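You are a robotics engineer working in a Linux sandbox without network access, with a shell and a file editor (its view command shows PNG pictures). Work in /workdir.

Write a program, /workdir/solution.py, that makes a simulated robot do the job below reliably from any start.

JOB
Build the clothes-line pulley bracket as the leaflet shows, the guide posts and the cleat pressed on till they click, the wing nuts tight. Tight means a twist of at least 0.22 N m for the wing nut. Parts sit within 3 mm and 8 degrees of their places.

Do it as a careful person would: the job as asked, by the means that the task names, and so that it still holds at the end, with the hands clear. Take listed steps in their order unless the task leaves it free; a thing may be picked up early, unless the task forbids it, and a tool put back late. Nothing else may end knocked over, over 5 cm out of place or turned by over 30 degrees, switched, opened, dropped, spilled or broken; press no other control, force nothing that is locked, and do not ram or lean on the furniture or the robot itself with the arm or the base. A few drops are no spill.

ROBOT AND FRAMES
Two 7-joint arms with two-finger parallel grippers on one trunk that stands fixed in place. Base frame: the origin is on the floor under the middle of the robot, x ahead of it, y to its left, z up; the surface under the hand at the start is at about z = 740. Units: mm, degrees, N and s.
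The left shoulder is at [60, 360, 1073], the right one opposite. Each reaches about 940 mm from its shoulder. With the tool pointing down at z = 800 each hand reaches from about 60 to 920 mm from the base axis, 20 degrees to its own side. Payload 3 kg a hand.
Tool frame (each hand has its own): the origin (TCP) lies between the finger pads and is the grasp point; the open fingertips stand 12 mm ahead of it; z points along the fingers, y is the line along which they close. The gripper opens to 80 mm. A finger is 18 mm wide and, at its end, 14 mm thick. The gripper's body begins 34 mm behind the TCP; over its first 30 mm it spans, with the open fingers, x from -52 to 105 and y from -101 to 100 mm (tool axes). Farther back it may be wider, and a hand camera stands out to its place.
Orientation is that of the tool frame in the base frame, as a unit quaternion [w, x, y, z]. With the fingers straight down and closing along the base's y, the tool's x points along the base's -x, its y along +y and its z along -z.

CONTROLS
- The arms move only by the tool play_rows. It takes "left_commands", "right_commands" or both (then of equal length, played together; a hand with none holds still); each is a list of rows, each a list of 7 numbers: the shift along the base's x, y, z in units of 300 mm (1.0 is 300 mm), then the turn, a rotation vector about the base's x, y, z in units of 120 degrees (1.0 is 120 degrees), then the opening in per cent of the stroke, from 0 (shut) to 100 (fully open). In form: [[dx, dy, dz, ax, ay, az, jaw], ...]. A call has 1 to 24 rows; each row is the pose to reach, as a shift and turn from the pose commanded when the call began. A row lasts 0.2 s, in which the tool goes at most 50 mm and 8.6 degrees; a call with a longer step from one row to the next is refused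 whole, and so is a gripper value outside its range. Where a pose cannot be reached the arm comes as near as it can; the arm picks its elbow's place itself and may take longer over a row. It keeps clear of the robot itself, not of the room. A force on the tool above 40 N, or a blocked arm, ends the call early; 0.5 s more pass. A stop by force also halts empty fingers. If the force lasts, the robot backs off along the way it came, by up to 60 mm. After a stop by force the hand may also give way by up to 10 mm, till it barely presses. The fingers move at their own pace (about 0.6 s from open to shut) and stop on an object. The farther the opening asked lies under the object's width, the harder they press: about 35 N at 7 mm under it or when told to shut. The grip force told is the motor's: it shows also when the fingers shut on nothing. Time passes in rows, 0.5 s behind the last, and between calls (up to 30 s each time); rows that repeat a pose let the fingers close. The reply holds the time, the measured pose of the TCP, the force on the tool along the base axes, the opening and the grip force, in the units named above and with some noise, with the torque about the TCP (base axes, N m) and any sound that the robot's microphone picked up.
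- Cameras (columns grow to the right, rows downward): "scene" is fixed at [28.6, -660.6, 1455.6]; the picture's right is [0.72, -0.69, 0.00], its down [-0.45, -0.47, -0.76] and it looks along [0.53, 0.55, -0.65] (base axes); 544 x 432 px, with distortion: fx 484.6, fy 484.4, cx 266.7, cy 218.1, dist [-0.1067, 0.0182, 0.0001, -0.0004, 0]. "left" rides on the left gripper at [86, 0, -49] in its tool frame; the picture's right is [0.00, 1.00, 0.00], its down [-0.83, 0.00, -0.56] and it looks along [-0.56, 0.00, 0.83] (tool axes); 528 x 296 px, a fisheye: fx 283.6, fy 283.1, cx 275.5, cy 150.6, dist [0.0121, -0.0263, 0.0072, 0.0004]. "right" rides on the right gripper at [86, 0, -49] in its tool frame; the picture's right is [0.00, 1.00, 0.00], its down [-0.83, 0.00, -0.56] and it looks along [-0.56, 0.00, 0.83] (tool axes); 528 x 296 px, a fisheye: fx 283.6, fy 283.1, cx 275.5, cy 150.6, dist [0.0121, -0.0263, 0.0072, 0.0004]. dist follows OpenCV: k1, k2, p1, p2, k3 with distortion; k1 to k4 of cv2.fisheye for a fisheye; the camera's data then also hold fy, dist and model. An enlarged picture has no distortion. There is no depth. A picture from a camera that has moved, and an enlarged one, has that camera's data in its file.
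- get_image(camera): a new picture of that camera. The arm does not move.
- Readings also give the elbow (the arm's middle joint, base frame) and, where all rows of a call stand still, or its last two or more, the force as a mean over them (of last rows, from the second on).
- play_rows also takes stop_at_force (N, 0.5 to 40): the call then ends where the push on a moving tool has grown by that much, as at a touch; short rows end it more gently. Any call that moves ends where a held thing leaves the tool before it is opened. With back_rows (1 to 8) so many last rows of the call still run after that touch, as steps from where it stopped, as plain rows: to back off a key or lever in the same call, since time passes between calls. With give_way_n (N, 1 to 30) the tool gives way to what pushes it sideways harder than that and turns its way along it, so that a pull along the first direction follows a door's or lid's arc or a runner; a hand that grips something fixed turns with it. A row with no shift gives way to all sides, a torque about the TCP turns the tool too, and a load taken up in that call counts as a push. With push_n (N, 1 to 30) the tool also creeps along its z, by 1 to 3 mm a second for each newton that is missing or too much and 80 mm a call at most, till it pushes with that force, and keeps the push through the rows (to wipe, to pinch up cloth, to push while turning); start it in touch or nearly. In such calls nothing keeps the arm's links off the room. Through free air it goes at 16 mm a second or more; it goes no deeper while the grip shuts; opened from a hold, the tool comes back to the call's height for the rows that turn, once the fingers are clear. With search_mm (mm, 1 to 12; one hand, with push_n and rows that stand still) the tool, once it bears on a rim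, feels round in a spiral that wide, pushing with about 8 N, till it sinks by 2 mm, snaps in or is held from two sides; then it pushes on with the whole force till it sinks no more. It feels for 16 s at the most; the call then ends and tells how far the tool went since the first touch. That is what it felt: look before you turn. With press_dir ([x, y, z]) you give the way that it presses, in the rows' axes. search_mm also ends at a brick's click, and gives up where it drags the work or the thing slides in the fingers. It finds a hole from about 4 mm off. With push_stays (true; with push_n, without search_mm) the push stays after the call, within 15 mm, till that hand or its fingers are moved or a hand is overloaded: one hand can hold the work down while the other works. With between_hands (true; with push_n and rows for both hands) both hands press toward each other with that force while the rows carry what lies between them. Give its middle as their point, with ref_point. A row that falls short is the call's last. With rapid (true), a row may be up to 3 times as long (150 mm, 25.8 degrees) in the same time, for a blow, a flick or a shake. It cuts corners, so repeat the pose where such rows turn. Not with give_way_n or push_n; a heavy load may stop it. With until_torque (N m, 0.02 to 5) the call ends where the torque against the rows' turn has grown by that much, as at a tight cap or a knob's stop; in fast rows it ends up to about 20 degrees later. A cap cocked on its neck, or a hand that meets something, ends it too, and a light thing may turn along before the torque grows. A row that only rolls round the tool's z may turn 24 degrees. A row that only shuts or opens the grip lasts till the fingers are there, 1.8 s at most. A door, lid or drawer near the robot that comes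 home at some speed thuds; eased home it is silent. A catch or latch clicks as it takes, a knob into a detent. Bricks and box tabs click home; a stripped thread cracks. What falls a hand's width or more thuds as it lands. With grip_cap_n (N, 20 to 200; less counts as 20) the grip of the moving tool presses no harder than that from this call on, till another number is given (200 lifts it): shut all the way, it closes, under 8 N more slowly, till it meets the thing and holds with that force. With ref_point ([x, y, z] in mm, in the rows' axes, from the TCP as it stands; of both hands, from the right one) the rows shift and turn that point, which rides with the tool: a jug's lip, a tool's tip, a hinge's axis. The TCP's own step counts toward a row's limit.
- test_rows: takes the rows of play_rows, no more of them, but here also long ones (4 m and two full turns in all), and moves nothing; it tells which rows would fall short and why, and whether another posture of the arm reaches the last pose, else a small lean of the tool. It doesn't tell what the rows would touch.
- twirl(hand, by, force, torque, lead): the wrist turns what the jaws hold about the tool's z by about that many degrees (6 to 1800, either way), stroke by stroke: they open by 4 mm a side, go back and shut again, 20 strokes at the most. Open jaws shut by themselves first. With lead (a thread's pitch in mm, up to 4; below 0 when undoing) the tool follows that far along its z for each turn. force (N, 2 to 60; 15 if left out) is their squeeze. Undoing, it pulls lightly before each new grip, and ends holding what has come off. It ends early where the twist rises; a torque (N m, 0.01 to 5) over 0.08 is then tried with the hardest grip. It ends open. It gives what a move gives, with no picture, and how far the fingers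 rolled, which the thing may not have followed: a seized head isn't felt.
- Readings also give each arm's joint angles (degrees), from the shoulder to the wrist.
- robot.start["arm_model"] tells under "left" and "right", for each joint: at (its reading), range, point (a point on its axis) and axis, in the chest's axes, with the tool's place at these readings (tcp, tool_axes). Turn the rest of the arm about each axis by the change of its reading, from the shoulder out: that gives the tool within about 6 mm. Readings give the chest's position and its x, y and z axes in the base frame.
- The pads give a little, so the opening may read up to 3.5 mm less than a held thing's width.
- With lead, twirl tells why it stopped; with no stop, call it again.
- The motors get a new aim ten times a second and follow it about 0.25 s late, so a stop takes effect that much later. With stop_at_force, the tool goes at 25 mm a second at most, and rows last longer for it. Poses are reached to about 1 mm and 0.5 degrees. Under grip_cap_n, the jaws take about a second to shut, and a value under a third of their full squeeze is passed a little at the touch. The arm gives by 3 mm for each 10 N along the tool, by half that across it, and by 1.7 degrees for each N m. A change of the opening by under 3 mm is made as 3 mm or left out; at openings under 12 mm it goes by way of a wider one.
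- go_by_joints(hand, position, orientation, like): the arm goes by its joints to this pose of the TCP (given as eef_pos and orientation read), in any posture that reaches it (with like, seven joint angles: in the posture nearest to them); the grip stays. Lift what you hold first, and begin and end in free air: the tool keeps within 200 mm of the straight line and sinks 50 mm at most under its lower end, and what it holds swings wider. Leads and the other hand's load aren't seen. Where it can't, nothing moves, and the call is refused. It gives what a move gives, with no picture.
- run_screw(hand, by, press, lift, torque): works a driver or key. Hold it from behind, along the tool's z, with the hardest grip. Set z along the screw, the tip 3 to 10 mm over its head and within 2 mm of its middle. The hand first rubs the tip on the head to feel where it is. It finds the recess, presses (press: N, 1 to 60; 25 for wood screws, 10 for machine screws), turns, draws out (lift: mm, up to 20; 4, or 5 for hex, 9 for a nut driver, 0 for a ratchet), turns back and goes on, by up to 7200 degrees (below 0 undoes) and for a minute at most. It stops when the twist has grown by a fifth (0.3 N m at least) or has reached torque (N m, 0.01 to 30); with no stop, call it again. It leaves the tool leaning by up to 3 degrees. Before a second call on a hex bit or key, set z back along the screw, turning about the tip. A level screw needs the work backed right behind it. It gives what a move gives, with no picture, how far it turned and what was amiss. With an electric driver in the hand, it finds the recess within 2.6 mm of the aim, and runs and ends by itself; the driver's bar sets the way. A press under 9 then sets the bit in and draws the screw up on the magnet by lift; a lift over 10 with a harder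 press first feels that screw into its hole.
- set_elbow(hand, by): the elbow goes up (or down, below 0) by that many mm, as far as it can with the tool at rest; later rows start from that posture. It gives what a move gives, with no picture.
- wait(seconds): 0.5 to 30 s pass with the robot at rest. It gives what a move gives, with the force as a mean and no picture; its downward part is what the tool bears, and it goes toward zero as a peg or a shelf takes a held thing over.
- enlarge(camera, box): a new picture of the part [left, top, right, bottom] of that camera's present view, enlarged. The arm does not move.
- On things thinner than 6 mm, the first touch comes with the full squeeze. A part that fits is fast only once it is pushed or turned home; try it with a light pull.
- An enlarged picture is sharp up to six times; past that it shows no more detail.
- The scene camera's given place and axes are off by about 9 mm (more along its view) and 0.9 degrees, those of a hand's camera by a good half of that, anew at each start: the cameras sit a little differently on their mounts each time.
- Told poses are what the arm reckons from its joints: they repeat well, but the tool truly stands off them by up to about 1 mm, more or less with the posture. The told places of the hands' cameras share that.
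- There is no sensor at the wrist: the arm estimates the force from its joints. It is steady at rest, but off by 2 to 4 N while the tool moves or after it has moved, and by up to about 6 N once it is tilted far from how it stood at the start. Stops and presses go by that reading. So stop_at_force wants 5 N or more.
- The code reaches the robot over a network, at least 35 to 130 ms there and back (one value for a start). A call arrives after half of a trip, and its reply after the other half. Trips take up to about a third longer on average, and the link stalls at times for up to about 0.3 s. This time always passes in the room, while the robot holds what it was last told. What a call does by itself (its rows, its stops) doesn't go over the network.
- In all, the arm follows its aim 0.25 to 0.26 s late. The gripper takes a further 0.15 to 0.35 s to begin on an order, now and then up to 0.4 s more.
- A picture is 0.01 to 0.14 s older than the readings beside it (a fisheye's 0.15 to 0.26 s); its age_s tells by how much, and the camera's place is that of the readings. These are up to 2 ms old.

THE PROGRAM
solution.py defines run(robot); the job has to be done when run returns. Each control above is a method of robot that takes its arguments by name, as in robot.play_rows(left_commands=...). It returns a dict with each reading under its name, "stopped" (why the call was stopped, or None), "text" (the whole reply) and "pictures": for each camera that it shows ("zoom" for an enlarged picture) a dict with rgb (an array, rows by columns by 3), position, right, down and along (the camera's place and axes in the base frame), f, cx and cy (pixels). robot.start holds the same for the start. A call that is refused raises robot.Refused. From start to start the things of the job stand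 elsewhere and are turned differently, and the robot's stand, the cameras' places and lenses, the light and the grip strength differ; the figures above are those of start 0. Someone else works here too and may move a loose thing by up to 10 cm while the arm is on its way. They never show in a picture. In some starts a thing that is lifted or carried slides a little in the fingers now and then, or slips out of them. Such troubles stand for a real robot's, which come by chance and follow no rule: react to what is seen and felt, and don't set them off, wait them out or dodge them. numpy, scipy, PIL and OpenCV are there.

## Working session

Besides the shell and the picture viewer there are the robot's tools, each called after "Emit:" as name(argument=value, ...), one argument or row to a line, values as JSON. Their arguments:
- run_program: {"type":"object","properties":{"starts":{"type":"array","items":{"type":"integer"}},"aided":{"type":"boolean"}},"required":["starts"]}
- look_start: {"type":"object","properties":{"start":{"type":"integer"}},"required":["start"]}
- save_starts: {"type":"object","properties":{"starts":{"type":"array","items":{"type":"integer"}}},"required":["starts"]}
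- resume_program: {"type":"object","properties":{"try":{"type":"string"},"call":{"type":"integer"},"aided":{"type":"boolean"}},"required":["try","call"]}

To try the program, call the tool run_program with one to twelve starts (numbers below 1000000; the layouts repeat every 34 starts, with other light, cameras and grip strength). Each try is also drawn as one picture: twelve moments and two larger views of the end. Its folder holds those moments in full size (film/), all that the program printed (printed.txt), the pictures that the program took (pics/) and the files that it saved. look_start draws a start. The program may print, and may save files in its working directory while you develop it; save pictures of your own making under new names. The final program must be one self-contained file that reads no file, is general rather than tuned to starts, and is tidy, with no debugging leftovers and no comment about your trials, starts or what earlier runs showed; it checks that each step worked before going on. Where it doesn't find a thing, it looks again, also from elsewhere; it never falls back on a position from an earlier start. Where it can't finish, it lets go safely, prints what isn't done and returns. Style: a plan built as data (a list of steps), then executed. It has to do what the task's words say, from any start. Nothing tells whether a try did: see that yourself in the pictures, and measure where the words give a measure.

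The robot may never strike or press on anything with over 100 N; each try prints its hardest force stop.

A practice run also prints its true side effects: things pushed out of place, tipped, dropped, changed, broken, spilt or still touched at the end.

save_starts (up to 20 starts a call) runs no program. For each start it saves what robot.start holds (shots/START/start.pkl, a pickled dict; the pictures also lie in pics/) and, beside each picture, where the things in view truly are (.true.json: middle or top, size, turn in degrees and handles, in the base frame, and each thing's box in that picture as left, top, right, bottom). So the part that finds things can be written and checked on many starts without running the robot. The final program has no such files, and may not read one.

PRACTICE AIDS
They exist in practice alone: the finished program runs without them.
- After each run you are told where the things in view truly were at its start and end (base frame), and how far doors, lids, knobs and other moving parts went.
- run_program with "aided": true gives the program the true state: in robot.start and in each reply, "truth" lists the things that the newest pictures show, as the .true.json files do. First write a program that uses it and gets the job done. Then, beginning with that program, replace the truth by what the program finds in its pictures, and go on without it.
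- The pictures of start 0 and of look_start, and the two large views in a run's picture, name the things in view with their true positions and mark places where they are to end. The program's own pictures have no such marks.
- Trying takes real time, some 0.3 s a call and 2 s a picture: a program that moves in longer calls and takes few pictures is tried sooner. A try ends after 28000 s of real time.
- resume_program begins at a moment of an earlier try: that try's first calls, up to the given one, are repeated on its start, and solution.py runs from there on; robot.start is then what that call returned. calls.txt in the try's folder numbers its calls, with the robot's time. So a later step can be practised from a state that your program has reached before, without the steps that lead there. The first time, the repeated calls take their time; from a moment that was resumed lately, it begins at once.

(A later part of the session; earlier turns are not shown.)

```bash
cd /workdir; cat src/70_fitting* src/80_run*; cat dev/log.py dev/trace.py
```

```text
# ---------------------------------------------------------------- fitting

PITCH = 1.25            # of the studs' thread
WING_LEAD = 25.0        # degrees by which the wings stand off the pads' faces when the hub is gripped
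WING_SLACK = 10.0       # degrees of roll that are lost before the wings follow
FINAL_TURN = 26.0       # degrees on from where the nut is felt to bear
LASTING_TWIST = 0.30    # N m; the 0.22 asked for, and a margin for the reading
NUT_OPENING = 50.0      # clears the wings
BEAR_DOWN = 3.0         # mm, for about 7 N


class Fitter(Worker):
    def measure_bracket(self, step, earlier=()):
        """Looks at the bracket round the step's place; its pose is refined on this view and the earlier ones."""
        arm, world = self.active, self.world
        shape, flat = assembly(tuple(world.fitted)), raised(world.bracket, TABLE - world.bracket[2, 3])
        others = [(SHAPES["nut"], flat @ pose) for done, pose in world.fitted.items() if done.name == "nut"]
        others += world.unsettled()
        view = arm.look(carry(flat, (step.x, 0, 35)), 75)
        if self.grip:
            view.on_hand.append((SHAPES[self.grip.name], arm.pose @ self.grip.held))
        turned = [flat @ shift(step.x) @ turn(z=yaw) @ shift(-step.x) for yaw in range(-8, 9, 2)]
        guesses = [flat, *best_matches(shape, view, turned, 12, others, count=2)]
        fits = [refine(shape, [view], guess, (3, 3, 0.7, 0.1, 0.1, 1.5), others) for guess in guesses]
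        pose = max(fits, key=lambda fit: support(shape, view, fit, others, 0.8))
        if support(shape, view, pose, others, 0.8) < 0.55:
            raise Trouble("the bracket is not where it was")
        world.bracket = pose
        rigid = assembly(tuple(done for done in world.fitted if done.finish == "press"))
        others = world.unsettled() + [(SHAPES[done.name], pose @ seat) for done, seat in world.fitted.items()
                                      if done.finish != "press"]
        pose = refine(rigid, [*earlier, view], pose, (1, 1, 0.5, 0.05, 0.05, 0.5), others, reaches=(1.2, 0.8, 0.5, 0.3))
        if support(rigid, view, pose, others) > 0.6:
            world.bracket = pose
        if world.berth is None:
            world.berth = world.bracket
        return view

    def seat_of(self, step):
        seat = self.world.bracket @ step.seat
        return shift(*place_of(seat)) @ turn(z=bearing(seat[:3, 0]))

    def goal(self, step, way):
        """The tool's pose that has the held part on its seat."""
        seat, held = self.seat_of(step), self.grip.held
        tool = tool_pose((0, 0, 0), bearing(way.pose[:3, 0]))
        part = tool @ held
        if lean_of(part) > (0.5 if step.name == "bar" else 3):
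            tool = turn(*np.cross(part[:3, 2], EZ) * lean_of(part) / math.sin(math.radians(lean_of(part)))) @ tool
        if step.name in ("bar", "cleat"):
            tool = turn(z=wrapped(bearing(seat[:3, 0]) - bearing(part[:3, 0]), 180)) @ tool
        tool = shift(*(place_of(seat) - place_of(tool @ held))) @ tool
        just_on = raised(tool, step.entry - step.bite - step.z - 1)
        if lean_of(part) > 15 or lean_of(part) > 3 and self.world.heights().hand_gap(just_on, self.grip.opening) < -2:
            raise Trouble(f"the {step.name} sits badly in the fingers")
        return tool

    def take_aim(self, step, way):
        """Hovers over the seat and measures it; the bar hides its studs, so it is held to either side of them."""
        arm, top, views = way.arm, step.top - step.z, []
        self.check_grip()
        for side in (-1, 1) if step.name == "bar" else (0,):
            aside = shift(*(55 * side * self.world.bracket[:3, 1]))
            if side < 1:
                arm.glide(aside @ arm.aim, rest=1)
                self.measure_bracket(step)
            if arm.glide(aside @ raised(self.goal(step, way), top + (30 if side else 16)), rest=1):
                raise self.hindered("met something on its way")
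            views.append(self.measure_bracket(step, views))
        arm.glide(raised(self.goal(step, way), top + 12), step=15, rest=1)
        self.check_grip()
        return self.goal(step, way)

    def insert(self, step, way):
        """Lowers the held part onto its peg, stud or tongue, feeling for the way at each rim that it meets."""
        arm, entry, top = way.arm, step.entry - step.z, step.top - step.z
        self.go_above(way)
        for _ in range(3):
            goal = self.take_aim(step, way)
            arm.glide(raised(goal, top + 8), raised(goal, -2), step=2.7, stop_at_force=7)
            surely_on, last_rim = goal[2, 3] + entry - step.bite, math.inf
            while self.holding() and surely_on < arm.pose[2, 3] < last_rim - 4:
                last_rim = arm.pose[2, 3]
                arm.play([arm.aim] * 4, push_n=10, search_mm=4)
            if not self.holding() or arm.pose[2, 3] < surely_on:
                return
            self.rise(arm)
        raise Trouble(f"the {step.name} would not go on")

    def inspect(self, step):
        """The part's pose on its seat, which is given up if it shows none. The bar's height shows from the side."""
        world = self.world
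        for aside in (0, 35, -35):
            if aside or step.name == "bar":
                heading = bearing(world.bracket[:3, 1]) + aside
                self.face(place_of(self.seat_of(step)), (heading, heading + 180))
            self.measure_bracket(step)
            seat = self.seat_of(step)
            view = self.active.look(middle_of(step.name, seat), 75 if step.name == "bar" else 45)
            others = world.around(place_of(seat), 70)
            score, pose = seated(step.name, view, seat, step.entry - step.z, others)
            if score > 0.55:
                return pose
        world.placed = None
        raise Trouble(f"the {step.name} is not on its seat")

    def height_of(self, step):
        """How far the part stands above its seat."""
        return self.inspect(step)[2, 3] - self.seat_of(step)[2, 3]

    def push_down(self, step, height, forces):
        """Presses straight on the part's top with shut fingers, harder and harder till it clicks."""
        arm = self.active
        tall = SHAPES[step.name].corners[:, 2].max()
        home = moved_to(arm.aim, place_of(self.seat_of(step)) + (0, 0, tall + 12))
        arm.set_jaw(0)
        if not self.lower(arm, raised(home, -7), slow=height + 15):
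            raise Trouble(f"the fingers missed the {step.name}")
        unloaded = arm.force[:2]
        for force in forces:
            ease = shift(*(arm.force[:2] - unloaded) / (3 * STIFFNESS), (arm.force[2] - force) / STIFFNESS)
            if self.clicked() or arm.glide(ease @ arm.aim, step=1.5 if force < 40 else 15, rest=2):
                break
        arm.glide(raised(home, height + 45))
        arm.set_jaw(60)

    def clicked(self):
        return any("snap" in sound or "click" in sound for sound in self.heard)

    def press(self, step, way):
        height = self.height_of(step)
        for hardest in (52, 62):
            if not self.clicked():
                self.push_down(step, height, (16, 23, 28, 32, hardest))
                height = self.height_of(step)
        if height > (1.5 if self.clicked() else 0.6):
            raise Trouble(f"the {step.name} has not clicked home")
        return step.seat

    def lay(self, step, way):
        height = self.height_of(step)
        if step.name == "bar" and height > 1.8:
            self.push_down(step, height, (12, 20))
            height = self.height_of(step)
        if height > 2.6:
            raise Trouble(f"the {step.name} has not gone down")
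        return step.seat

    # -------- wing nuts

    def homeward(self, step):
        """Strokes drag the bracket toward the hand's axis, so that is set a little toward where it first stood."""
        return np.clip(0.15 * ((self.world.berth - self.world.bracket) @ step.seat)[:2, 3], -2, 2)

    def straddle(self, step, way, nut):
        """Brings the open fingers down beside the hub, their edges just behind the wings; gives the room to roll."""
        arm = way.arm
        if arm is not self.active or apart(arm.aim, way.pose) > 15:
            self.go_above(way)
        wound = bearing(way.pose[:3, 0])
        back = (wound + 25 - bearing(nut[:3, 0]) + WING_LEAD) % 180 - 25
        arm.set_jaw(NUT_OPENING)
        arm.roll(-back - wrapped(bearing(arm.aim[:3, 0]) - wound + 90) + 90)
        pose = tool_pose(place_of(self.seat_of(step)) + (*self.homeward(step), 17), wound - back)
        if self.lower(arm, pose, slow=27) and arm.pose[2, 3] > pose[2, 3] + 2:
            raise Trouble("the fingers met something over the nut")
        return 180 - back

    def grip_hub(self, arm):
        """Shuts on the hub and bears down on it, which keeps the bracket from turning along."""
        arm.set_jaw(0)
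        if not 13 < arm.width < 21:
            self.leave_nut(arm)
            raise Trouble("the fingers did not get the nut's hub")
        arm.roll(0, lift=-BEAR_DOWN)

    @staticmethod
    def leave_nut(arm):
        arm.set_jaw(NUT_OPENING)
        arm.glide(raised(arm.aim, 50), rest=1)

    def run_down(self, arm, room, strokes):
        """Quick strokes while the nut runs free; False if one of them met a twist."""
        self.grip_hub(arm)
        stopped = arm.roll(-min(room, 180), until_torque=0.42)
        while not stopped and strokes > 1:
            strokes -= 1
            arm.set_jaw(NUT_OPENING)
            arm.roll(180, lift=BEAR_DOWN)
            self.grip_hub(arm)
            stopped = arm.roll(-180, until_torque=0.42)
        self.leave_nut(arm)
        return not stopped

    def snug(self, arm, room):
        """One stroke in small steps, summing the twist above 0.2 N m as readings scatter; True once the nut bears."""
        arm.tare()
        self.grip_hub(arm)
        twists, surplus, bears = [0.0], 0.0, False
        while room > (-45 if surplus else 0) and not bears:
            angle = 4 if surplus or twists[-1] > 0.15 else 11
            room -= angle
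            if arm.roll(-angle):
                break
            twists.append(arm.twist())
            surplus = max(0.0, surplus + angle * (twists[-1] - 0.2))
            bears = surplus > 3 or min(twists[-2:]) > 0.5
        self.leave_nut(arm)
        return bears

    def firm_up(self, arm, angle):
        """Leans on the work and turns the nut slowly on by about that angle; gives the twist that lasts."""
        arm.tare()
        self.grip_hub(arm)
        for _ in range(6):
            if arm.force[2] > 16 or arm.roll(0, lift=-2):
                break
        for _ in range(round((angle + WING_SLACK) / 3)):
            if arm.roll(-3, rest=3) or arm.twist() > 0.85:
                break
        arm.call("wait", seconds=2)
        twist = arm.twist()
        arm.roll(2)
        self.leave_nut(arm)
        return twist

    def nut_state(self, step):
        """The nut's pose, its height over its seat and its turn on the bracket."""
        nut = self.inspect(step)
        return nut, nut[2, 3] - self.seat_of(step)[2, 3], bearing(nut[:3, 0]) - bearing(self.world.bracket[:3, 0])

    def run_home(self, step, way):
        """Screws the nut down till it bears on something."""
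        arm, free = way.arm, True
        for _ in range(14):
            nut, height, _ = self.nut_state(step)
            room = self.straddle(step, way, nut)
            strokes = min(5, math.floor(((height - 0.9) / PITCH * 360 - room) / 180) + 1)
            if free and strokes > 0:
                free = self.run_down(arm, room, strokes)
            elif self.snug(arm, room):
                return
            else:
                free = True
        raise Trouble("the nut does not come down")

    def tighten(self, step, way):
        """Turns the nut on from where it bears, till it is both seen and felt to be tight."""
        self.run_home(step, way)
        nut, height, first = self.nut_state(step)
        if height > 1.5:
            raise Trouble("the nut has jammed on its way down")
        beyond = 0.0
        for _ in range(3):
            self.straddle(step, way, nut)
            twist = self.firm_up(way.arm, max(12.0, FINAL_TURN - beyond))
            nut, _, yaw = self.nut_state(step)
            beyond = wrapped(first - yaw - 45, 180) + 45
            if twist > 1.8 * LASTING_TWIST or twist > LASTING_TWIST and beyond > FINAL_TURN - 8:
                return step.seat @ turn(z=yaw)
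        raise Trouble("the nut does not get tight")

    def do(self, step):
        if self.world.placed is step:
            way = min(self.ways_to_fit(step).values(), key=lambda way: way.strain)
            self.go_above(way)
        else:
            way = self.fetch(step)
            self.heard.clear()
            self.insert(step, way)
            self.world.placed = step
            if step.finish == "tighten" and self.holding():
                way.arm.roll(-180, lift=-1.5, axis=place_of(way.arm.pose @ self.grip.held), until_torque=0.42)
            self.let_go()
            way.arm.glide(raised(way.arm.aim, 55), rest=1)
        self.world.fitted[step] = getattr(self, step.finish)(step, way)
        self.world.placed = None


# ---------------------------------------------------------------- carrying out the plan

ATTEMPTS = 8


def carry_out(fitter, step):
    """Tries the step till it is seen to be done, looking over the whole table anew after each mishap."""
    for attempt in range(ATTEMPTS):
        try:
            if attempt or fitter.world.bracket is None:
                fitter.free_hand()
                fitter.survey()
            fitter.do(step)
            return True
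        except MISHAPS as trouble:
            print(f"{step.name} at {step.x:.0f} mm: {trouble}")
    return False


def run(robot):
    fitter = Fitter(robot)
    done = all(carry_out(fitter, step) for step in PLAN)
    fitter.stand_clear()
    undone = [f"{step.name} at {step.x:.0f} mm" for step in PLAN if step not in fitter.world.fitted]
    print("The pulley bracket is built." if done else "Not done: " + ", ".join(undone))

import time as _time
class Logged:
    """dev proxy: logs every call"""
    def __init__(self,robot,n=0): self._r=robot; self.start=robot.start; self.Refused=robot.Refused; self.n=n; self.t=0; self.h='left'
    def __getattr__(self,name):
        if name.startswith('_'): raise AttributeError(name)
        f=getattr(self._r,name)
        def g(**k):
            self.n+=1
            try: r=f(**k)
            except self.Refused as e:
                note(f'   #{self.n} {name} REFUSED {e} {k.get("position")} {k.get("like")}'); raise
            self.t=r.get('time',self.t)
            h=k.get('hand') or k.get('camera') or ('left' if 'left_commands' in k else 'right' if 'right_commands' in k else getattr(self,'h','left')); self.h=h
            if name!='enlarge':
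                o={a:b for a,b in k.items() if not a.endswith('commands') and a not in('hand','like','orientation','position')}
                rows=k.get(h+'_commands')
                snd=[l for l in r['text'].split('\n') if not l.startswith(('left_','right_','time','chest','truth','stopped','left joints','right joints'))]
                note(f"   #{self.n} {r['time']:.1f} {h[0]} {name[:4]}{len(rows) if rows else ''} {o or ''} p={r[h+'_eef_pos']} F={r[h+'_force']} M={r[h+'_moment'][2]} w={r[h+'_gripper_width']} g={r[h+'_grip_force']} {r['stopped'] or ''} {' '.join(snd)[:300]}")
            else: note(f'   #{self.n} zoom {h}')
            return r
        return g
def note(*a):
    with open('log.txt','a') as f: print(*a,file=f)
def pz(p): return '(%.1f,%.1f,%.1f|yaw%.1f lean%.1f to%.0f)'%(*place_of(p),bearing(p[:3,0]),lean_of(p),bearing(p[:3,2]))

import pickle as _pk
def _wrap(owner,name,show):
    g=globals(); f=getattr(owner,name) if owner else g[name]
    def w(*a,**k):
        r=f(*a,**k)
        try: s=show(a,r)
        except Exception as e: s=f'?{e!r}'
        if s is not None: note(name,s)
        return r
    setattr(owner,name,w) if owner else g.__setitem__(name,w)
def _rel(a,b):
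    return np.r_[place_of(b)-place_of(a),turn_between(a,b)].round(1).tolist()
_wrap(None,'in_hand',lambda a,r:f'{a[0]} {r[0]:.2f} {_rel(a[3],r[1])}')
_wrap(None,'seated',lambda a,r:f'{a[0]} {r[0]:.2f} {_rel(a[2],r[1])}')
_wrap(None,'camera_mount',lambda a,r:r.round(2).tolist())

_wrap(Worker,'measure',lambda a,r:f'{a[2].name} {r} {a[2].merit:.2f} {pz(a[2].pose)}')
_wrap(Worker,'survey',lambda a,r:pz(a[0].world.bracket)+' '+' '.join(f'{p.name}:{p.merit:.2f}@{p.middle[0]:.0f},{p.middle[1]:.0f}/{lean_of(p.pose):.0f}' for p in a[0].world.loose))
_wrap(Worker,'pick',lambda a,r:f'{a[0].active.hand} {a[1].name} tilt {a[3].tilt} w={a[0].active.width}')
_wrap(Worker,'put',lambda a,r:pz(r.pose))
_wrap(Fitter,'measure_bracket',lambda a,r:pz(a[0].world.bracket))
_wrap(Fitter,'insert',lambda a,r:'foot above seat %.1f'%((a[0].active.pose@a[0].grip.held)[2,3]-a[0].seat_of(a[1])[2,3]))
def dump(W,robot):
    w=W.world
    _pk.dump(dict(n=robot.n,world={k:v for k,v in vars(w).items() if k not in('grid','loose','fitted','placed')},loose=[(p.name,p.pose,p.merit) for p in w.loose],
        fitted=[(PLAN.index(s),p) for s,p in w.fitted.items()],placed=[PLAN.index(w.placed)] if w.placed else [],surveys=W.surveys,active=W.active.hand,grip=W.grip and vars(W.grip),
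        arms=[{k:v for k,v in vars(a).items() if k not in('robot','kinematics','heard')}|{'kin':vars(a.kinematics)} for a in W.arms]),open(f'state{robot.n}.pkl','wb'))
def restore(robot,path):
    d=_pk.load(open(path,'rb')); robot=Logged(robot,d['n']); W=Fitter.__new__(Fitter); W.heard=[]; W.world=World(); vars(W.world).update(d['world'])
    W.world.loose=[Part(*p) for p in d['loose']]; W.world.fitted={PLAN[i]:p for i,p in d['fitted']}; W.world.placed=next((PLAN[i] for i in d['placed'] if PLAN[i] not in W.world.fitted),None); W.shunned=[]; W.source=None; W.surveys=d['surveys']; W.arms=[]
    for a in d['arms']:
        arm=Arm.__new__(Arm); vars(arm).update(a); arm.kinematics=Kinematics.__new__(Kinematics); vars(arm.kinematics).update(a['kin']); arm.robot=robot; arm.settled=False; arm.idle_twist=0.0; arm.squeeze=0.0; arm.heard=W.heard; W.arms.append(arm)
    W.active=W.arms[d['active']=='right']; W.grip=None
    return robot,W
_wrap(Arm,'twist',lambda a,r:f'{r:.2f}')
_wrap(Arm,'tare',lambda a,r:f'{a[0].idle_twist:.2f}')
_wrap(Fitter,'straddle',lambda a,r:f'room {r:.0f} j={a[0].active.joints.round()}')
_wrap(Fitter,'snug',lambda a,r:r)
_wrap(Fitter,'firm_up',lambda a,r:f'{a[2]:.0f} lasting {r:.2f}')
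_wrap(Fitter,'run_down',lambda a,r:f'{a[3]} {r}')
_do=Fitter.do
def _traced(W,step):
    robot=W.arms[0].robot; note('STEP',step.name,step.x,'call',robot.n,'t',robot.t); dump(W,robot)
    try: _do(W,step)
    except Trouble as e: note('TROUBLE',robot.n,e); raise
Fitter.do=_traced
_run=run
def run(robot):
    robot=Logged(robot); _run(robot); print(robot.n,robot.t)
```

```bash
cd /workdir; cat src/30_vision* src/35_finding*
```

```text
# ---------------------------------------------------------------- pictures and outline fitting

def camera_pose(picture):
    pose = shift(*picture["position"])
    axes = np.array([picture["right"], picture["down"], picture["along"]], float).T
    pose[:3, :3] = Rotation.from_matrix(axes).as_matrix()
    return pose


def fading_into(wood, pale, tone):
    """The pale places that pass into the wood without an edge: they are glare on it, and not things."""
    steep = np.hypot(*np.gradient(cv2.GaussianBlur(tone, (0, 0), 1), axis=(0, 1))).max(2)
    _, labels = cv2.connectedComponents(((pale | wood) & (steep < 0.008)).astype(np.uint8), connectivity=4)
    wooden = np.bincount(labels.ravel(), wood.ravel()) > 0.15 * np.bincount(labels.ravel())
    core = cv2.erode((pale & wooden[labels] & (labels > 0)).astype(np.uint8), np.ones((3, 3), np.uint8))
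    return pale & (cv2.dilate(core, np.ones((11, 11), np.uint8)) > 0)


class View:
    """An enlarged picture; `mount` corrects the camera's told place and axes."""

    def __init__(self, picture, mount, on_hand):
        self.rgb = np.ascontiguousarray(picture["rgb"])
        self.focal = float(picture["f"])
        self.centre = np.array([picture["cx"], picture["cy"]], float)
        self.size = np.array(self.rgb.shape[1::-1])
        self.told = camera_pose(picture)
        self.remount(mount)
        self.on_hand = on_hand
        tone = np.log(self.rgb.astype(np.float32) + 25)
        crisp = cv2.GaussianBlur(tone, (0, 0), 1.2) - cv2.GaussianBlur(tone, (0, 0), 4.0)
        self.slopes = [cv2.Sobel(crisp, cv2.CV_32F, *order, scale=1 / 8) for order in ((1, 0), (0, 1))]
        self.grain = max(float(np.median(np.linalg.norm(self.slopes[0], axis=2))), 0.0012)

    @cached_property
    def colours(self):
        """Masks by colour, judged against the wood of the table in this picture."""
        tone = np.log(cv2.GaussianBlur(self.rgb.astype(np.float32), (0, 0), 1) + 10)
        red, yellow, light = tone[..., 0] - tone[..., 1], tone[..., 1] - tone[..., 2], tone[..., 1]
        warm = (red > 0.04) & (red < 0.45) & (yellow > 0.1) & (yellow < 0.5)
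        tint = (np.median(red[warm]), np.median(yellow[warm])) if warm.mean() > 0.05 else (0.17, 0.27)
        red, yellow = red - tint[0], yellow - tint[1]
        masks = {"green": (red < -0.33) & (yellow > -0.15), "red": (red > 0.25) & (red > yellow + 0.25)}
        masks["brass"] = (yellow > 0.2) & (red > -0.2) & ~masks["red"]
        masks["grey"] = (red + yellow < -0.22) & ~masks["green"]
        usual = np.median(light[warm] if warm.any() else light)
        wood = ~np.any(list(masks.values()), axis=0) & (light > usual - 0.55)
        glare = fading_into(wood, masks["grey"] & (light > usual), tone)
        masks["grey"] &= ~glare
        masks.update(other=np.any(list(masks.values()), axis=0), wood=wood | glare)
        round_about = cv2.medianBlur(np.clip(light * 40, 0, 255).astype(np.uint8), 75) / 40
        masks["dark"] = masks["grey"] & (light < round_about - 0.25)
        return masks

    def beside(self, others, margin=4):
        """Where neither the fingers nor these things are in the way."""
        free = np.ones(self.rgb.shape[:2], bool)
        for thing, pixels in [*((other, margin) for other in others), *((other, 12) for other in self.on_hand)]:
            free &= cv2.dilate(self.silhouette(*thing), np.ones((2 * pixels + 1,) * 2, np.uint8)) == 0
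        return free

    def remount(self, mount):
        self.camera = self.camera_for(mount)

    def camera_for(self, mount):
        return self.told @ nudged(np.eye(4), mount)

    def pixels(self, pose, points, camera=None):
        local = carry(inverse(self.camera if camera is None else camera) @ pose, points)
        return self.centre + self.focal * local[..., :2] / np.maximum(local[..., 2:], 1.0)

    def on_level(self, pixels, z):
        flat = (np.asarray(pixels, float) - self.centre) / self.focal
        rays = np.concatenate([flat, np.ones_like(flat[..., :1])], -1) @ self.camera[:3, :3].T
        eye = place_of(self.camera)
        return eye + rays * (z - eye[2]) / np.minimum(rays[..., 2:], -1e-3)

    def scale_at(self, point):
        """Pixels per mm."""
        return self.focal / carry(inverse(self.camera), point)[2]

    def edges(self, shape, pose, others=()):
        """Points (in the shape's frame), pixels, normals and weights of the edges in this picture."""
        eye = place_of(self.camera)
        points, tangents, weights = shape.edges(carry(inverse(pose), eye))
        pixels = self.pixels(pose, points)
        ahead = self.pixels(pose, points + 0.1 * tangents) - pixels
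        span = np.linalg.norm(ahead, axis=1) + 1e-9
        weights = weights * np.minimum(1, span / np.percentile(span, 80))
        seen = ((pixels > 4) & (pixels < self.size - 5)).all(1)
        for other, other_pose in [*others, *self.on_hand]:
            back = inverse(other_pose)
            seen &= ~other.hides(carry(back @ pose, points), carry(back, eye))
        return points[seen], pixels[seen], (ahead[:, ::-1] * (1, -1) / span[:, None])[seen], weights[seen]

    def nearest_edges(self, pixels, normals, reach):
        """For each point, how far along its normal the picture has an edge, and how surely (0 to 1)."""
        steps = np.arange(-math.ceil(reach) - 1, math.ceil(reach) + 2)
        where = (pixels[:, None] + steps[None, :, None] * normals[:, None]).astype(np.float32)
        across, down = (cv2.remap(slope, where, None, cv2.INTER_LINEAR) for slope in self.slopes)
        nx, ny = normals[:, None, None, 0], normals[:, None, None, 1]
        strength = np.linalg.norm(across * nx + down * ny, axis=2)
        clean = strength - 1.2 * np.linalg.norm(across * ny - down * nx, axis=2)
        before, here, after = strength[:, :-2], strength[:, 1:-1], strength[:, 2:]
        sure = np.clip(clean[:, 1:-1] / (4 * self.grain) - 0.3, 0, 1) * ((here >= before) & (here > after))
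        merit = sure * np.sqrt(here) * np.exp(-0.5 * (steps[1:-1] / reach) ** 2)
        pick = np.arange(len(pixels)), merit.argmax(1)
        bend = np.minimum(before[pick] + after[pick] - 2 * here[pick], -1e-9)
        fine = np.clip(0.5 * (before[pick] - after[pick]) / bend, -0.5, 0.5)
        return steps[1:-1][pick[1]] + fine, sure[pick]

    def silhouette(self, shape, pose):
        mask = np.zeros(self.rgb.shape[:2], np.uint8)
        for corners in shape.pieces:
            pixels = np.clip(self.pixels(pose, corners), -9000, 9000)
            cv2.fillConvexPoly(mask, cv2.convexHull(np.round(pixels).astype(np.int32)), 1)
        return mask


@dataclass(eq=False)
class Sight:
    """A shape in a picture; pose_of gives its pose from the parameters of a fit."""
    view: View
    shape: Shape
    pose_of: Callable
    others: tuple = ()


def fit_outline(sights, leeway, reaches=(2.5, 1.5, 0.8, 0.5, 0.4), mount_of=None, first=None):
    """The parameters, each kept within about its leeway, for which the shapes' edges lie on the pictures'."""
    leeway = np.array(leeway, float)
    values = np.zeros(len(leeway)) if first is None else first
    for reach in reaches:
        matches, weights = [], []
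        for sight in sights:
            view, pose = sight.view, sight.pose_of(values)
            if mount_of:
                view.remount(mount_of(values))
            points, pixels, normals, shares = view.edges(sight.shape, pose, sight.others)
            if len(points) < 8:
                continue
            scale = view.scale_at(carry(pose, points.mean(0)))
            offsets, sure = view.nearest_edges(pixels, normals, max(2.0, reach * scale))
            matches.append((view, sight.pose_of, points, normals / scale, pixels + offsets[:, None] * normals))
            weights += list(shares * sure)
        if not matches:
            break

        def misses(trial):
            return np.concatenate([
                ((view.pixels(pose_of(trial), points, mount_of and view.camera_for(mount_of(trial))) - goal)
                 * normals).sum(1) for view, pose_of, points, normals, goal in matches])

        base, start = misses(values), values.copy()
        slopes = np.array([(misses(values + step) - base) / 1e-3 for step in 1e-3 * np.eye(len(values))]).T
        for width in (1.0, 0.5, 0.3, 0.3):
            trust = weights / (1 + ((base + slopes @ (values - start)) / (width * reach)) ** 2) / 0.3 ** 2
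            normal = slopes.T @ (slopes * trust[:, None]) + np.diag(leeway ** -2)
            values = np.linalg.solve(normal, slopes.T @ (trust * (slopes @ start - base)))
    return values


def support(shape, view, pose, others=(), within=0.45):
    """The share of the shape's edges that the picture shows within so many mm."""
    points, pixels, normals, weights = view.edges(shape, pose, others)
    if len(points) < 8:
        return 0.0
    reach = max(1.5, within * view.scale_at(carry(pose, points.mean(0))))
    offsets, sure = view.nearest_edges(pixels, normals, reach)
    return float((weights * sure * (np.abs(offsets) <= reach)).sum() / weights.sum())


def refine(shape, views, pose, leeway, others=(), frame=None, **options):
    """The pose fitted to the pictures, with a leeway (0 holds it) for each shift and turn, in the frame if given."""
    frame = shift(*place_of(pose)) if frame is None else frame
    free, local = np.flatnonzero(leeway), inverse(frame) @ pose

    def pose_of(values):
        change = np.zeros(6)
        change[free] = values
        return frame @ shift(*change[:3]) @ turn(*change[3:]) @ local

    sights = [Sight(view, shape, pose_of, others) for view in views]
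    return pose_of(fit_outline(sights, np.array(leeway, float)[free], **options))


def best_matches(shape, view, poses, reach, others=(), count=4):
    """Slides each pose up to `reach` mm over the picture; the best few, moved to where they match."""
    pitch, bins = 3, 12
    scale = view.scale_at(place_of(poses[0]))
    span = max(1, round(reach * scale / pitch))
    across, down = view.slopes
    xx, xy, yy = (across * across).sum(2), (across * down).sum(2), (down * down).sum(2)
    maps = []
    for angle in np.arange(bins) * math.pi / bins:
        along = xx * math.cos(angle) ** 2 + xy * math.sin(2 * angle) + yy * math.sin(angle) ** 2
        clean = np.sqrt(np.maximum(along, 0)) - 1.5 * np.sqrt(np.maximum(xx + yy - along, 0))
        sure = cv2.dilate(np.clip(clean / (5 * view.grain) - 0.4, 0, 1), np.ones((5, 5), np.uint8))
        maps.append(np.pad(cv2.GaussianBlur(sure, (0, 0), 1.5)[::pitch, ::pitch], span + 1))
    windows = np.lib.stride_tricks.sliding_window_view(np.array(maps), (2 * span + 1,) * 2, axis=(1, 2))
    found = []
    for pose in poses:
        points, pixels, normals, weights = view.edges(shape, pose, others)
        if len(points) < 8:
            continue
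        some = slice(None, None, 1 + len(points) // 200)
        columns, rows = np.round(pixels[some] / pitch).astype(int).T + 1
        which = np.round(np.arctan2(normals[some, 1], normals[some, 0]) * bins / math.pi).astype(int) % bins
        scores = np.tensordot(weights[some] / weights[some].sum(), windows[which, rows, columns], 1)
        row, column = np.unravel_index(scores.argmax(), scores.shape)
        middle = carry(pose, points.mean(0))
        there = view.on_level(view.pixels(np.eye(4), middle) + pitch * np.array([column - span, row - span]),
                              middle[2])
        found.append((float(scores.max()), shift(*(there - middle)) @ pose))
    return [pose for _, pose in sorted(found, key=lambda match: -match[0])[:count]]


# ---------------------------------------------------------------- finding things

class Grid:
    """Square cells over the table; rows run along x, columns along y."""
    LOW, HIGH = np.array([100.0, -900.0]), np.array([1300.0, 900.0])

    def __init__(self, cell):
        self.cell = cell
        self.size = tuple(np.round((self.HIGH - self.LOW) / cell).astype(int))
        self.places = self.LOW + cell * np.stack(np.indices(self.size), -1)

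    def index(self, points):
        cells = np.round((np.asarray(points)[..., :2] - self.LOW) / self.cell).astype(int)
        return np.clip(cells[..., 0], 0, self.size[0] - 1), np.clip(cells[..., 1], 0, self.size[1] - 1)

    def disc(self, radius):
        return cv2.getStructuringElement(cv2.MORPH_ELLIPSE, (2 * round(radius / self.cell) + 1,) * 2)

    def tally(self, views, height, others=()):
        """For each cell at that height, how many views show wood there and how many show something else."""
        points = np.dstack([self.places, np.full(self.size, TABLE + height)])
        counts = np.zeros((2, *self.size), np.float32)
        for view in views:
            where = np.clip(view.pixels(np.eye(4), points), -9, 9999).astype(np.float32)
            free = view.beside(others, 8)
            for count, colour in zip(counts, ("wood", "other")):
                count += cv2.remap((view.colours[colour] & free).astype(np.float32), where, None, cv2.INTER_LINEAR)
        return counts


def find_patch(views, height, filled, bare, yaws, avoid=()):
    """The pose at which the `filled` rectangles (x, x, y, y) show no wood and the `bare` ones do, and how well."""
    grid = Grid(4.0)
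    wood, other = grid.tally(views, height)
    picture = np.where(other + wood > 0, (other - wood) / np.maximum(other + wood, 1) / 2, -0.1)
    picture = picture.astype(np.float32)
    for pose, (x0, x1, y0, y1) in avoid:
        local = (grid.places - pose[:2, 3]) @ pose[:2, :2]
        picture[((local > (x0, y0)) & (local < (x1, y1))).all(-1)] = -0.2
    offsets = grid.cell * (np.stack(np.indices((131, 131)), -1) - 65)
    best = -1.0, None
    for yaw in yaws:
        local = offsets @ turn(z=yaw)[:2, :2]
        inner, outer = (np.any([((local >= (x0, y0)) & (local <= (x1, y1))).all(-1) for x0, x1, y0, y1 in boxes], 0)
                        for boxes in (filled, bare))
        pattern = (inner / inner.sum() - outer / outer.sum()).astype(np.float32)
        scores = cv2.filter2D(picture, -1, pattern, borderType=cv2.BORDER_CONSTANT)
        if scores.max() > best[0]:
            place = grid.places[np.unravel_index(scores.argmax(), scores.shape)]
            best = float(scores.max()), shift(*place, TABLE) @ turn(z=yaw)
    return best


def find_strip(views, height, half_length, half_width, avoid):
    x, y = half_length, half_width
    bare = [(-x, x, y + 5, y + 17), (-x, x, -y - 17, -y - 5), (x + 8, x + 40, -y, y), (-x - 40, -x - 8, -y, y)]
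    return find_patch(views, height, [(-x, x, 2 - y, y - 2)], bare, range(0, 180, 2), avoid)


def mean_support(shape, views, pose, within, others=()):
    counts = [len(view.edges(shape, pose, others)[0]) + 1e-6 for view in views]
    return float(np.average([support(shape, view, pose, others, within) for view in views], weights=counts))


def find_leaflet(views):
    bare = [(-22, -6, -200, 200), (-10, 25, 216, 250), (-10, 25, -250, -216)]
    score, pose = find_patch(views, 0, [(4, 90, -204, 204)], bare, range(-24, 25, 2))
    if score < 0.8:
        raise Trouble("the leaflet was not seen")
    return refine(SHAPES["leaflet"], views, pose, (8, 15, 0, 0, 0, 2), reaches=(12, 8, 6, 4, 3))


def find_bracket(views, leaflet, last, shape):
    def best_of(guesses):
        fits = [refine(shape, views, guess, (15, 15, 0, 0, 0, 2), reaches=(10, 7, 5, 3, 2)) for guess in guesses]
        return max(((mean_support(shape, views, fit, 2), fit) for fit in fits), key=lambda match: match[0])

    score, pose = (0, None) if last is None else best_of([raised(last, TABLE - last[2, 3])])
    if score < 0.7:
        _, strip = find_strip(views, DECK, 199, 17.5, [(leaflet, (0, 400, -260, 260))])
        score, pose = best_of([strip @ turn(z=yaw) @ shift(along) for yaw in (0, 180) for along in (-16, 0, 16, 32)])
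    if score < 0.5:
        raise Trouble("the bracket was not seen")
    return pose


def find_bar(views, leaflet, bracket):
    shape = SHAPES["bar"]
    avoid = [(leaflet, (0, 400, -260, 260)), (bracket, (-215, 205, -24, 24))]
    score, pose = find_strip(views, 20, 140, 12.5, avoid)
    if score < 0.6:
        return None
    fits = [refine(shape, views, raised(pose, height), (12, 12, 0, 0, 0, 2), reaches=(8, 6, 4, 3, 2))
            for height in (14, 0)]
    pose = max(fits, key=lambda fit: mean_support(shape, views, fit, 1.5) + 0.1 * (fit[2, 3] > TABLE + 1))
    return pose if mean_support(shape, views, pose, 3) > 0.55 else None


def overlap(name, view, pose, others):
    """How well the part's silhouette agrees with the patch of its colour, where that is not washed out."""
    size = 2 * round(4 * view.scale_at(place_of(pose))) + 1
    outline = view.silhouette(SHAPES[name], pose)
    counted = (cv2.dilate(outline, np.ones((size, size), np.uint8)) > 0) & view.beside(others, 0)
    counted &= view.rgb[..., 1] < 245
    colour = KINDS[name].colour
    masks = [view.colours[colour]] + ([view.colours["dark"]] if colour == "grey" else [])
    return max((mask & (outline > 0))[counted].sum() / max((mask | (outline > 0))[counted].sum(), 1) for mask in masks)


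def merit(name, view, pose, others):
    """From 0 to 1, how surely the picture shows the part at that pose."""
    return 0.6 * support(SHAPES[name], view, pose, others) + 0.4 * overlap(name, view, pose, others)


def identify(names, view, place, reach, others, step=15):
    """The merit, name and pose of the best explanation for what lies near the place."""
    found = [(0.0, names[0], shift(*place))]
    for name in names:
        shape = SHAPES[name]
        for pose in best_matches(shape, view, resting_poses(name, place, step), reach, others, count=5):
            spin = 0 if KINDS[name].round and abs(pose[2, 2]) > 0.9 else 12
            pose = refine(shape, [view], pose, (3, 3, 0, 0, 0, spin), others)
            found.append((merit(name, view, pose, others), name, pose))
    return max(found, key=lambda match: match[0])


def identify_bar(view, pose, reach, others):
    """The support and pose of the keeper bar near that pose, on its blocks or on the table."""
    shape, flat = SHAPES["bar"], on_table("bar", pose)
    guesses = [raised(flat, height) @ turn(z=yaw) for height in (0, 14) for yaw in (-4, -2, 0, 2, 4)]
    fits = [refine(shape, [view], guess, (3, 3, 0, 0, 0, 2), others)
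            for guess in best_matches(shape, view, guesses, reach, others, count=6)]
    return max(((support(shape, view, fit, others, 0.8), fit) for fit in fits), key=lambda match: match[0])


def blobs(view, others):
    """Colour, place and area of each patch that has the size of a part."""
    free = view.beside(others)
    for colour in ("green", "red", "brass", "grey", "dark"):
        mask = cv2.morphologyEx(view.colours[colour].astype(np.uint8), cv2.MORPH_OPEN, np.ones((3, 3), np.uint8))
        mask = cv2.morphologyEx(mask & free, cv2.MORPH_CLOSE, np.ones((5, 5), np.uint8))
        _, _, stats, centres = cv2.connectedComponentsWithStats(mask)
        for (left, top, wide, high, count), centre in zip(stats[1:], centres[1:]):
            place = view.on_level(centre, TABLE + 10)
            area = count / view.scale_at(place) ** 2
            whole = min(left, top) > 0 and (np.array([left + wide, top + high]) < view.size).all()
            low, high = {"green": (250, 6000), "red": (250, 1800)}.get(colour, (90, 1100))
            if whole and low < area < high:
                yield "grey" if colour == "dark" else colour, place


@dataclass(eq=False)
class Part:
    name: str
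    pose: np.ndarray
    merit: float = 1.0

    @property
    def middle(self):
        return middle_of(self.name, self.pose)


def find_parts(wanted, views, others, possible):
    """The wanted small parts that the views show at possible places, the surest first."""
    sightings = [(length((place - place_of(view.camera))[:2]), colour, place, view)
                 for view in views for colour, place in blobs(view, others) if possible(place)]
    parts = []
    for _, colour, place, view in sorted(sightings, key=lambda sighting: sighting[0]):
        names = [name for name in wanted if KINDS[name].colour == colour and name != "bar"]
        if names and not any(part.merit > 0.7 and length((part.middle - place)[:2]) < 18 for part in parts):
            score, name, pose = identify(names, view, place, 20 if colour == "green" else 8, others, step=20)
            if score > 0.5:
                parts.append(Part(name, pose, score))
    kept = []
    for part in sorted(parts, key=lambda part: -part.merit):
        if all(length((part.middle - other.middle)[:2]) > 18 for other in kept):
            kept.append(part)
    return kept


def open_end_down(view, pose):
    """A post's pose, ends swapped if need be: the open end shows a hole, and the seam lies farther from it."""
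    pose = refine(SHAPES["post"], [view], pose, (2, 2, 0, 0, 0, 0))
    eye = carry(inverse(pose), place_of(view.camera))
    tone = cv2.GaussianBlur(np.log(view.rgb.astype(np.float32).mean(2) + 15), (0, 0), 1)

    def tones(points):
        return cv2.remap(tone, view.pixels(pose, points).astype(np.float32), None, cv2.INTER_LINEAR)

    if abs(eye[2]) > 0.9 * length(eye):
        closed = tones(np.array([ring(radius, 21 * (eye[2] > 0)) for radius in range(1, 6)])).std() < 0.13
        right = closed == (eye[2] > 0)
    else:
        side = tones(np.array([[7 * toward(bearing(eye) + angle) + z * EZ for z in np.arange(6, 15, 0.05)]
                               for angle in range(-56, 57, 2)]))
        lines = cv2.GaussianBlur(side, (0, 0), 2, sigmaY=4) - cv2.GaussianBlur(side, (0, 0), 8, sigmaY=4)
        low, high = (half.max() for half in np.array_split((lines ** 2).mean(0)[20:-20], 2))
        right = high > low
    return pose if right else pose @ shift(z=21) @ turn(x=180)


def camera_mount(sights):
    """How a hand's camera really sits, from sights of that hand's pads at several openings."""
    leeway, marks = np.array([5, 5, 5, 0.4, 0.4, 0.4]), []
    for sight in sights:
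        view, shape, pose = sight.view, sight.shape, sight.pose_of(None)
        ray = place_of(pose) - place_of(view.camera)
        guesses = [shift(*(share * ray)) @ pose for share in np.linspace(-0.18, 0.18, 19)]
        fits = [refine(shape, [view], guess, (4, 4, 4, 0.7, 0.7, 0.7), reaches=(2.5, 1.5, 1, 0.6, 0.4))
                for guess in best_matches(shape, view, guesses, 24, count=5)]
        points, pixels, _, _ = view.edges(shape, max(fits, key=lambda fit: support(shape, view, fit)))
        marks.append((view, pose, points[::20], pixels[::20]))

    def misses(mount):
        return np.concatenate([mount / leeway] + [(view.pixels(pose, points, view.camera_for(mount)) - pixels).ravel()
                                                  for view, pose, points, pixels in marks])

    first = least_squares(misses, np.zeros(6), loss="soft_l1").x
    mount = fit_outline(sights, leeway, (1.5, 1, 0.6, 0.4, 0.3, 0.3), lambda values: values, first)
    if min(support(sight.shape, sight.view, sight.pose_of(None)) for sight in sights) < 0.6:
        raise Trouble("a camera did not see its own fingers well")
    return mount


def seated(name, view, seat, highest, others):
    """The support and the pose of the best match for the part anywhere on the axis of its seat."""
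    shape, yaws = SHAPES[name], range(0, 180, 10) if name == "nut" else [0]
    poses = [seat @ shift(z=z) @ turn(z=yaw) for z in np.arange(-1, highest + 0.1, 1.0) for yaw in yaws]
    poses.sort(key=lambda pose: -support(shape, view, pose, others, within=0.8))
    lowest = next(pose for pose in poses if abs(pose[2, 3] - seat[2, 3]) < 1.1)
    leeway = (0.2, 0.2, 1.5, 0, 1 if name == "bar" else 0, 0 if KINDS[name].round else 6)
    fits = [refine(shape, [view], pose, leeway, others, frame=pose, reaches=(1.6, 1.2, 0.8, 0.5, 0.4))
            for pose in [lowest, *poses[:3]]]
    return max(((support(shape, view, fit, others), fit) for fit in fits), key=lambda match: match[0])


def in_hand(name, view, tool, held):
    """The support and the pose, in the tool's frame, of a part that may have slid since it was taken."""
    shape, pads, sinks = SHAPES[name], tool @ shift(z=3), np.arange(-1.5, 11, 1.5)
    firm, loose, alongs, leans = (0.2, 0.2, 0.1, 0, 1, 0.3), (0.1, 0.2, 2, 0, 5, 0.3), (0,), (-30, 31, 6)
    if name == "pulley":
        loose, alongs = (1, *loose[1:]), (-2, 0, 2)
    if name == "bar":
        firm, loose, alongs, leans = (3, 0.5, 1, 0.1, 0.5, 0.5), (3, 0.5, 2, 0.1, 2, 0.5), (-4, -2, 0, 2, 4), (-8, 9, 2)
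    kept = refine(shape, [view], tool @ held, firm, frame=pads, reaches=(1.2, 0.8, 0.5, 0.4))
    guesses = [pads @ shift(x, 0, z) @ turn(y=lean) @ shift(z=-3) @ held
               for x in alongs for z in sinks for lean in range(*leans)]
    guesses.sort(key=lambda guess: -support(shape, view, guess, within=1.0))
    slid = [refine(shape, [view], guess, loose, frame=pads, reaches=(1.5, 1, 0.6, 0.4)) for guess in guesses[:4]]
    pose = max([kept] + slid, key=lambda fit: support(shape, view, fit) + 0.06 * (fit is kept and name != "bar"))
    return support(shape, view, pose), inverse(tool) @ pose
```

```bash
cd /workdir/dev; cat pr.py; cat dry.py; cat st.py; ls ../runs | tail -10; grep -h go_by ../runs/036_start188/calls.txt | head -3 | cut -c1-300
```

```text
import glob,re,sys,numpy as np
for f in sorted(sum((glob.glob(f'/workdir/runs/{p}*/log.txt') for p in sys.argv[1:]),[])):
    L=open(f,errors='ignore').read().splitlines(); out=[]; name=None; seat=None
    for i,l in enumerate(L):
        if l.startswith('STEP'): name=l.split()[1]; x=float(l.split()[2]); x=176 if name=='cleat' else x
        m=re.match(r'measure_bracket \((.*?),(.*?),(.*?)\|yaw(\S+)',l)
        if m: a=np.radians(float(m[4])); seat=np.array([float(m[1])+x*np.cos(a),float(m[2])+x*np.sin(a)])
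        if l.startswith('seated'): h=eval(l.split(' ',3)[3])[2]
        if name in('post','cleat') and 'stop_at_force' in l and ' w=0.0' in l or (name in('post','cleat') and 'stop_at_force' in l and re.search(r' w=0\.\d',l)):
            j=i; rows=[]
            while j<len(L) and 'play' in L[j] and float(re.search(r' w=(\S+)',L[j])[1])<12:
                rows.append((eval(re.search(r'p=(\[.*?\])',L[j])[1]),eval(re.search(r'F=(\[.*?\])',L[j])[1]),'snap' in L[j],'its lim' in L[j])); j+=1
            k=next((k for k,r in enumerate(rows) if r[2]),None)
            last=[r for r in rows[:k] if r[0][2]<810 and not r[3]]; last=last[-1] if last else rows[0]
            off=np.array(last[0][:2])-seat; lat=np.array(last[1][:2])-rows[0][1][:2]
            out.append(f"{name[0]}{l.split()[2]}h{h:.1f} {last[1][2]:.0f}N l{np.linalg.norm(lat):.0f} o{np.linalg.norm(off):.1f}{'X' if k is None else '!' if rows[k][3] else ''}")
    print(f.split('start')[1][:-8],' | '.join(out))
from st import *
def dry(W,step,part):
    log=[]; w=W.world
    def pick(part,reach,grip,family=grips_on,play=0):
        log.append(f'{reach.arm.hand[0]}:{part.name} t{grip.tilt} h{bearing(grip.pose[:3,0]):.0f} sl{grip.slant} x{grip.held[0,3]:.0f} s{reach.strain:.0f}'); W.grip=grip; W.active=reach.arm; w.loose.remove(part)
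    def put(reach):
        p=Part(W.grip.name,settled(W.grip.name,reach.pose@W.grip.held),.7); w.loose.append(p); W.grip=None; log.append(f'->{p.middle[0]:.0f},{p.middle[1]:.0f}/{lean_of(p.pose):.0f}'); return p
    def locate(name,near,p=None):
        p=p or part; 
        if not W.viewpoint(p.middle,(180,150,-150,110,-110)): raise Trouble("noview")
        return p
    W.pick,W.put,W.locate=pick,put,locate; t=time.time()
    try: W.fetch(step)
    except Trouble as e: log.append('FAIL '+str(e))
    return ' '.join(log)+' (%.0fs)'%(time.time()-t)
if __name__=='__main__':
  for s,name,at in ((40,'bush',(891,-147)),(66,'bush',(882,-325)),(62,'pulley',(908,517)),(55,'nut',(763,-357)),(38,'bar',0),(45,'bar',0),(63,'bar',0)):
    W=state((23,s)); w=W.world; p=min((p for p in w.loose if p.name==name),key=lambda p:length(p.middle[:2]-at))
    if s==62: w.next_stands[1]=math.inf
    print(s,dry(W,next(st for st in PLAN if st not in w.fitted),p))
from lib import *
exec(open('/workdir/dev/log.py').read())
def note(*a): pass
_src=open("/workdir/dev/trace.py").read(); exec("import pickle as _pk\n"+_src[_src.index("def dump"):_src.index("_wrap(Arm")])
class Fake:
    Refused=KeyError
    def __init__(s,n=0): s.start=pickle.load(open(f'/workdir/shots/{n%34}/start.pkl','rb'))
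def state(r,n=None):
    fs={int(f.split('state')[-1][:-4]):f for f in glob.glob(rundir(r)+'/state*.pkl')}
    return restore(Fake(r[1]),fs[max(k for k in fs if n is None or k<=n)])[1]
def why(arm,pose,opening,heights):
    gp=heights.hand_gap(pose,opening)
    if gp<0: return f'gap{gp:.0f}'
    j=arm.kinematics.posture(pose)
    if j is None: return 'ik'
    a=arm.kinematics.solve(cruising(pose),j,relax=False)
    if a is None: return 'ik2'
    if min(j[3],a[3])<38: return 'elbow%.0f'%min(j[3],a[3])
    if heights.arm_gap(arm,j,opening)<-.5: return 'armgap'
    return 'OK'
def hmap(W,h,c,R=150):
    i,j=W.world.grid.index(np.array(c)); n=R//2
    im=cv2.applyColorMap(np.clip((h.tops-TABLE)*4,0,255).astype(np.uint8),cv2.COLORMAP_TURBO); cv2.circle(im,(int(j),int(i)),2,(255,255,255),-1)
    return cv2.resize(im[i-n:i+n,j-n:j+n][::-1,::-1],None,fx=3,fy=3,interpolation=0)
if __name__=='__main__':
  for r,name in (((12,0),'cleat'),((12,3),'bush')):
    W=state(r); p=max((p for p in W.world.loose if p.name==name),key=lambda p:p.merit); h=W.world.heights(without=p); print(pz(p.pose),[(q.name,(q.middle-p.middle).round()) for q in W.world.loose if length(q.middle-p.middle)<70])
    rows={}
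    for gr in grips_on(name,p.pose,(0,-10,15,-20,30,45,54)):
        rows.setdefault((round(gr.heading),gr.widths[1]),[]).append(f'{gr.tilt}:'+'/'.join(why(a,gr.pose,gr.opening,h) for a in W.arms))
    pass
    for fam in (rough_grips_on,):
        gs=fam(name,p.pose,(0,-10,15,-20,30,45,54)); print([(a.hand[0],round(gr.heading),gr.tilt,round(gr.opening)) for gr in gs for a in W.arms if why(a,gr.pose,gr.opening,h)=='OK'])
    ims=globals().get('ims',[])+[hmap(W,h,p.middle[:2]*(1,1)-(0,100 if name=='cleat' else 0),250 if name=='cleat' else 150)]
  mont(ims,2,'/workdir/a.png',.7)
035_start160
035_start164
036_start147
036_start164
036_start176
036_start181
036_start188
036_start192
036_start198
036_start199
1 2.5 s go_by_joints
2 4.3 s go_by_joints
16 16.2 s go_by_joints
```

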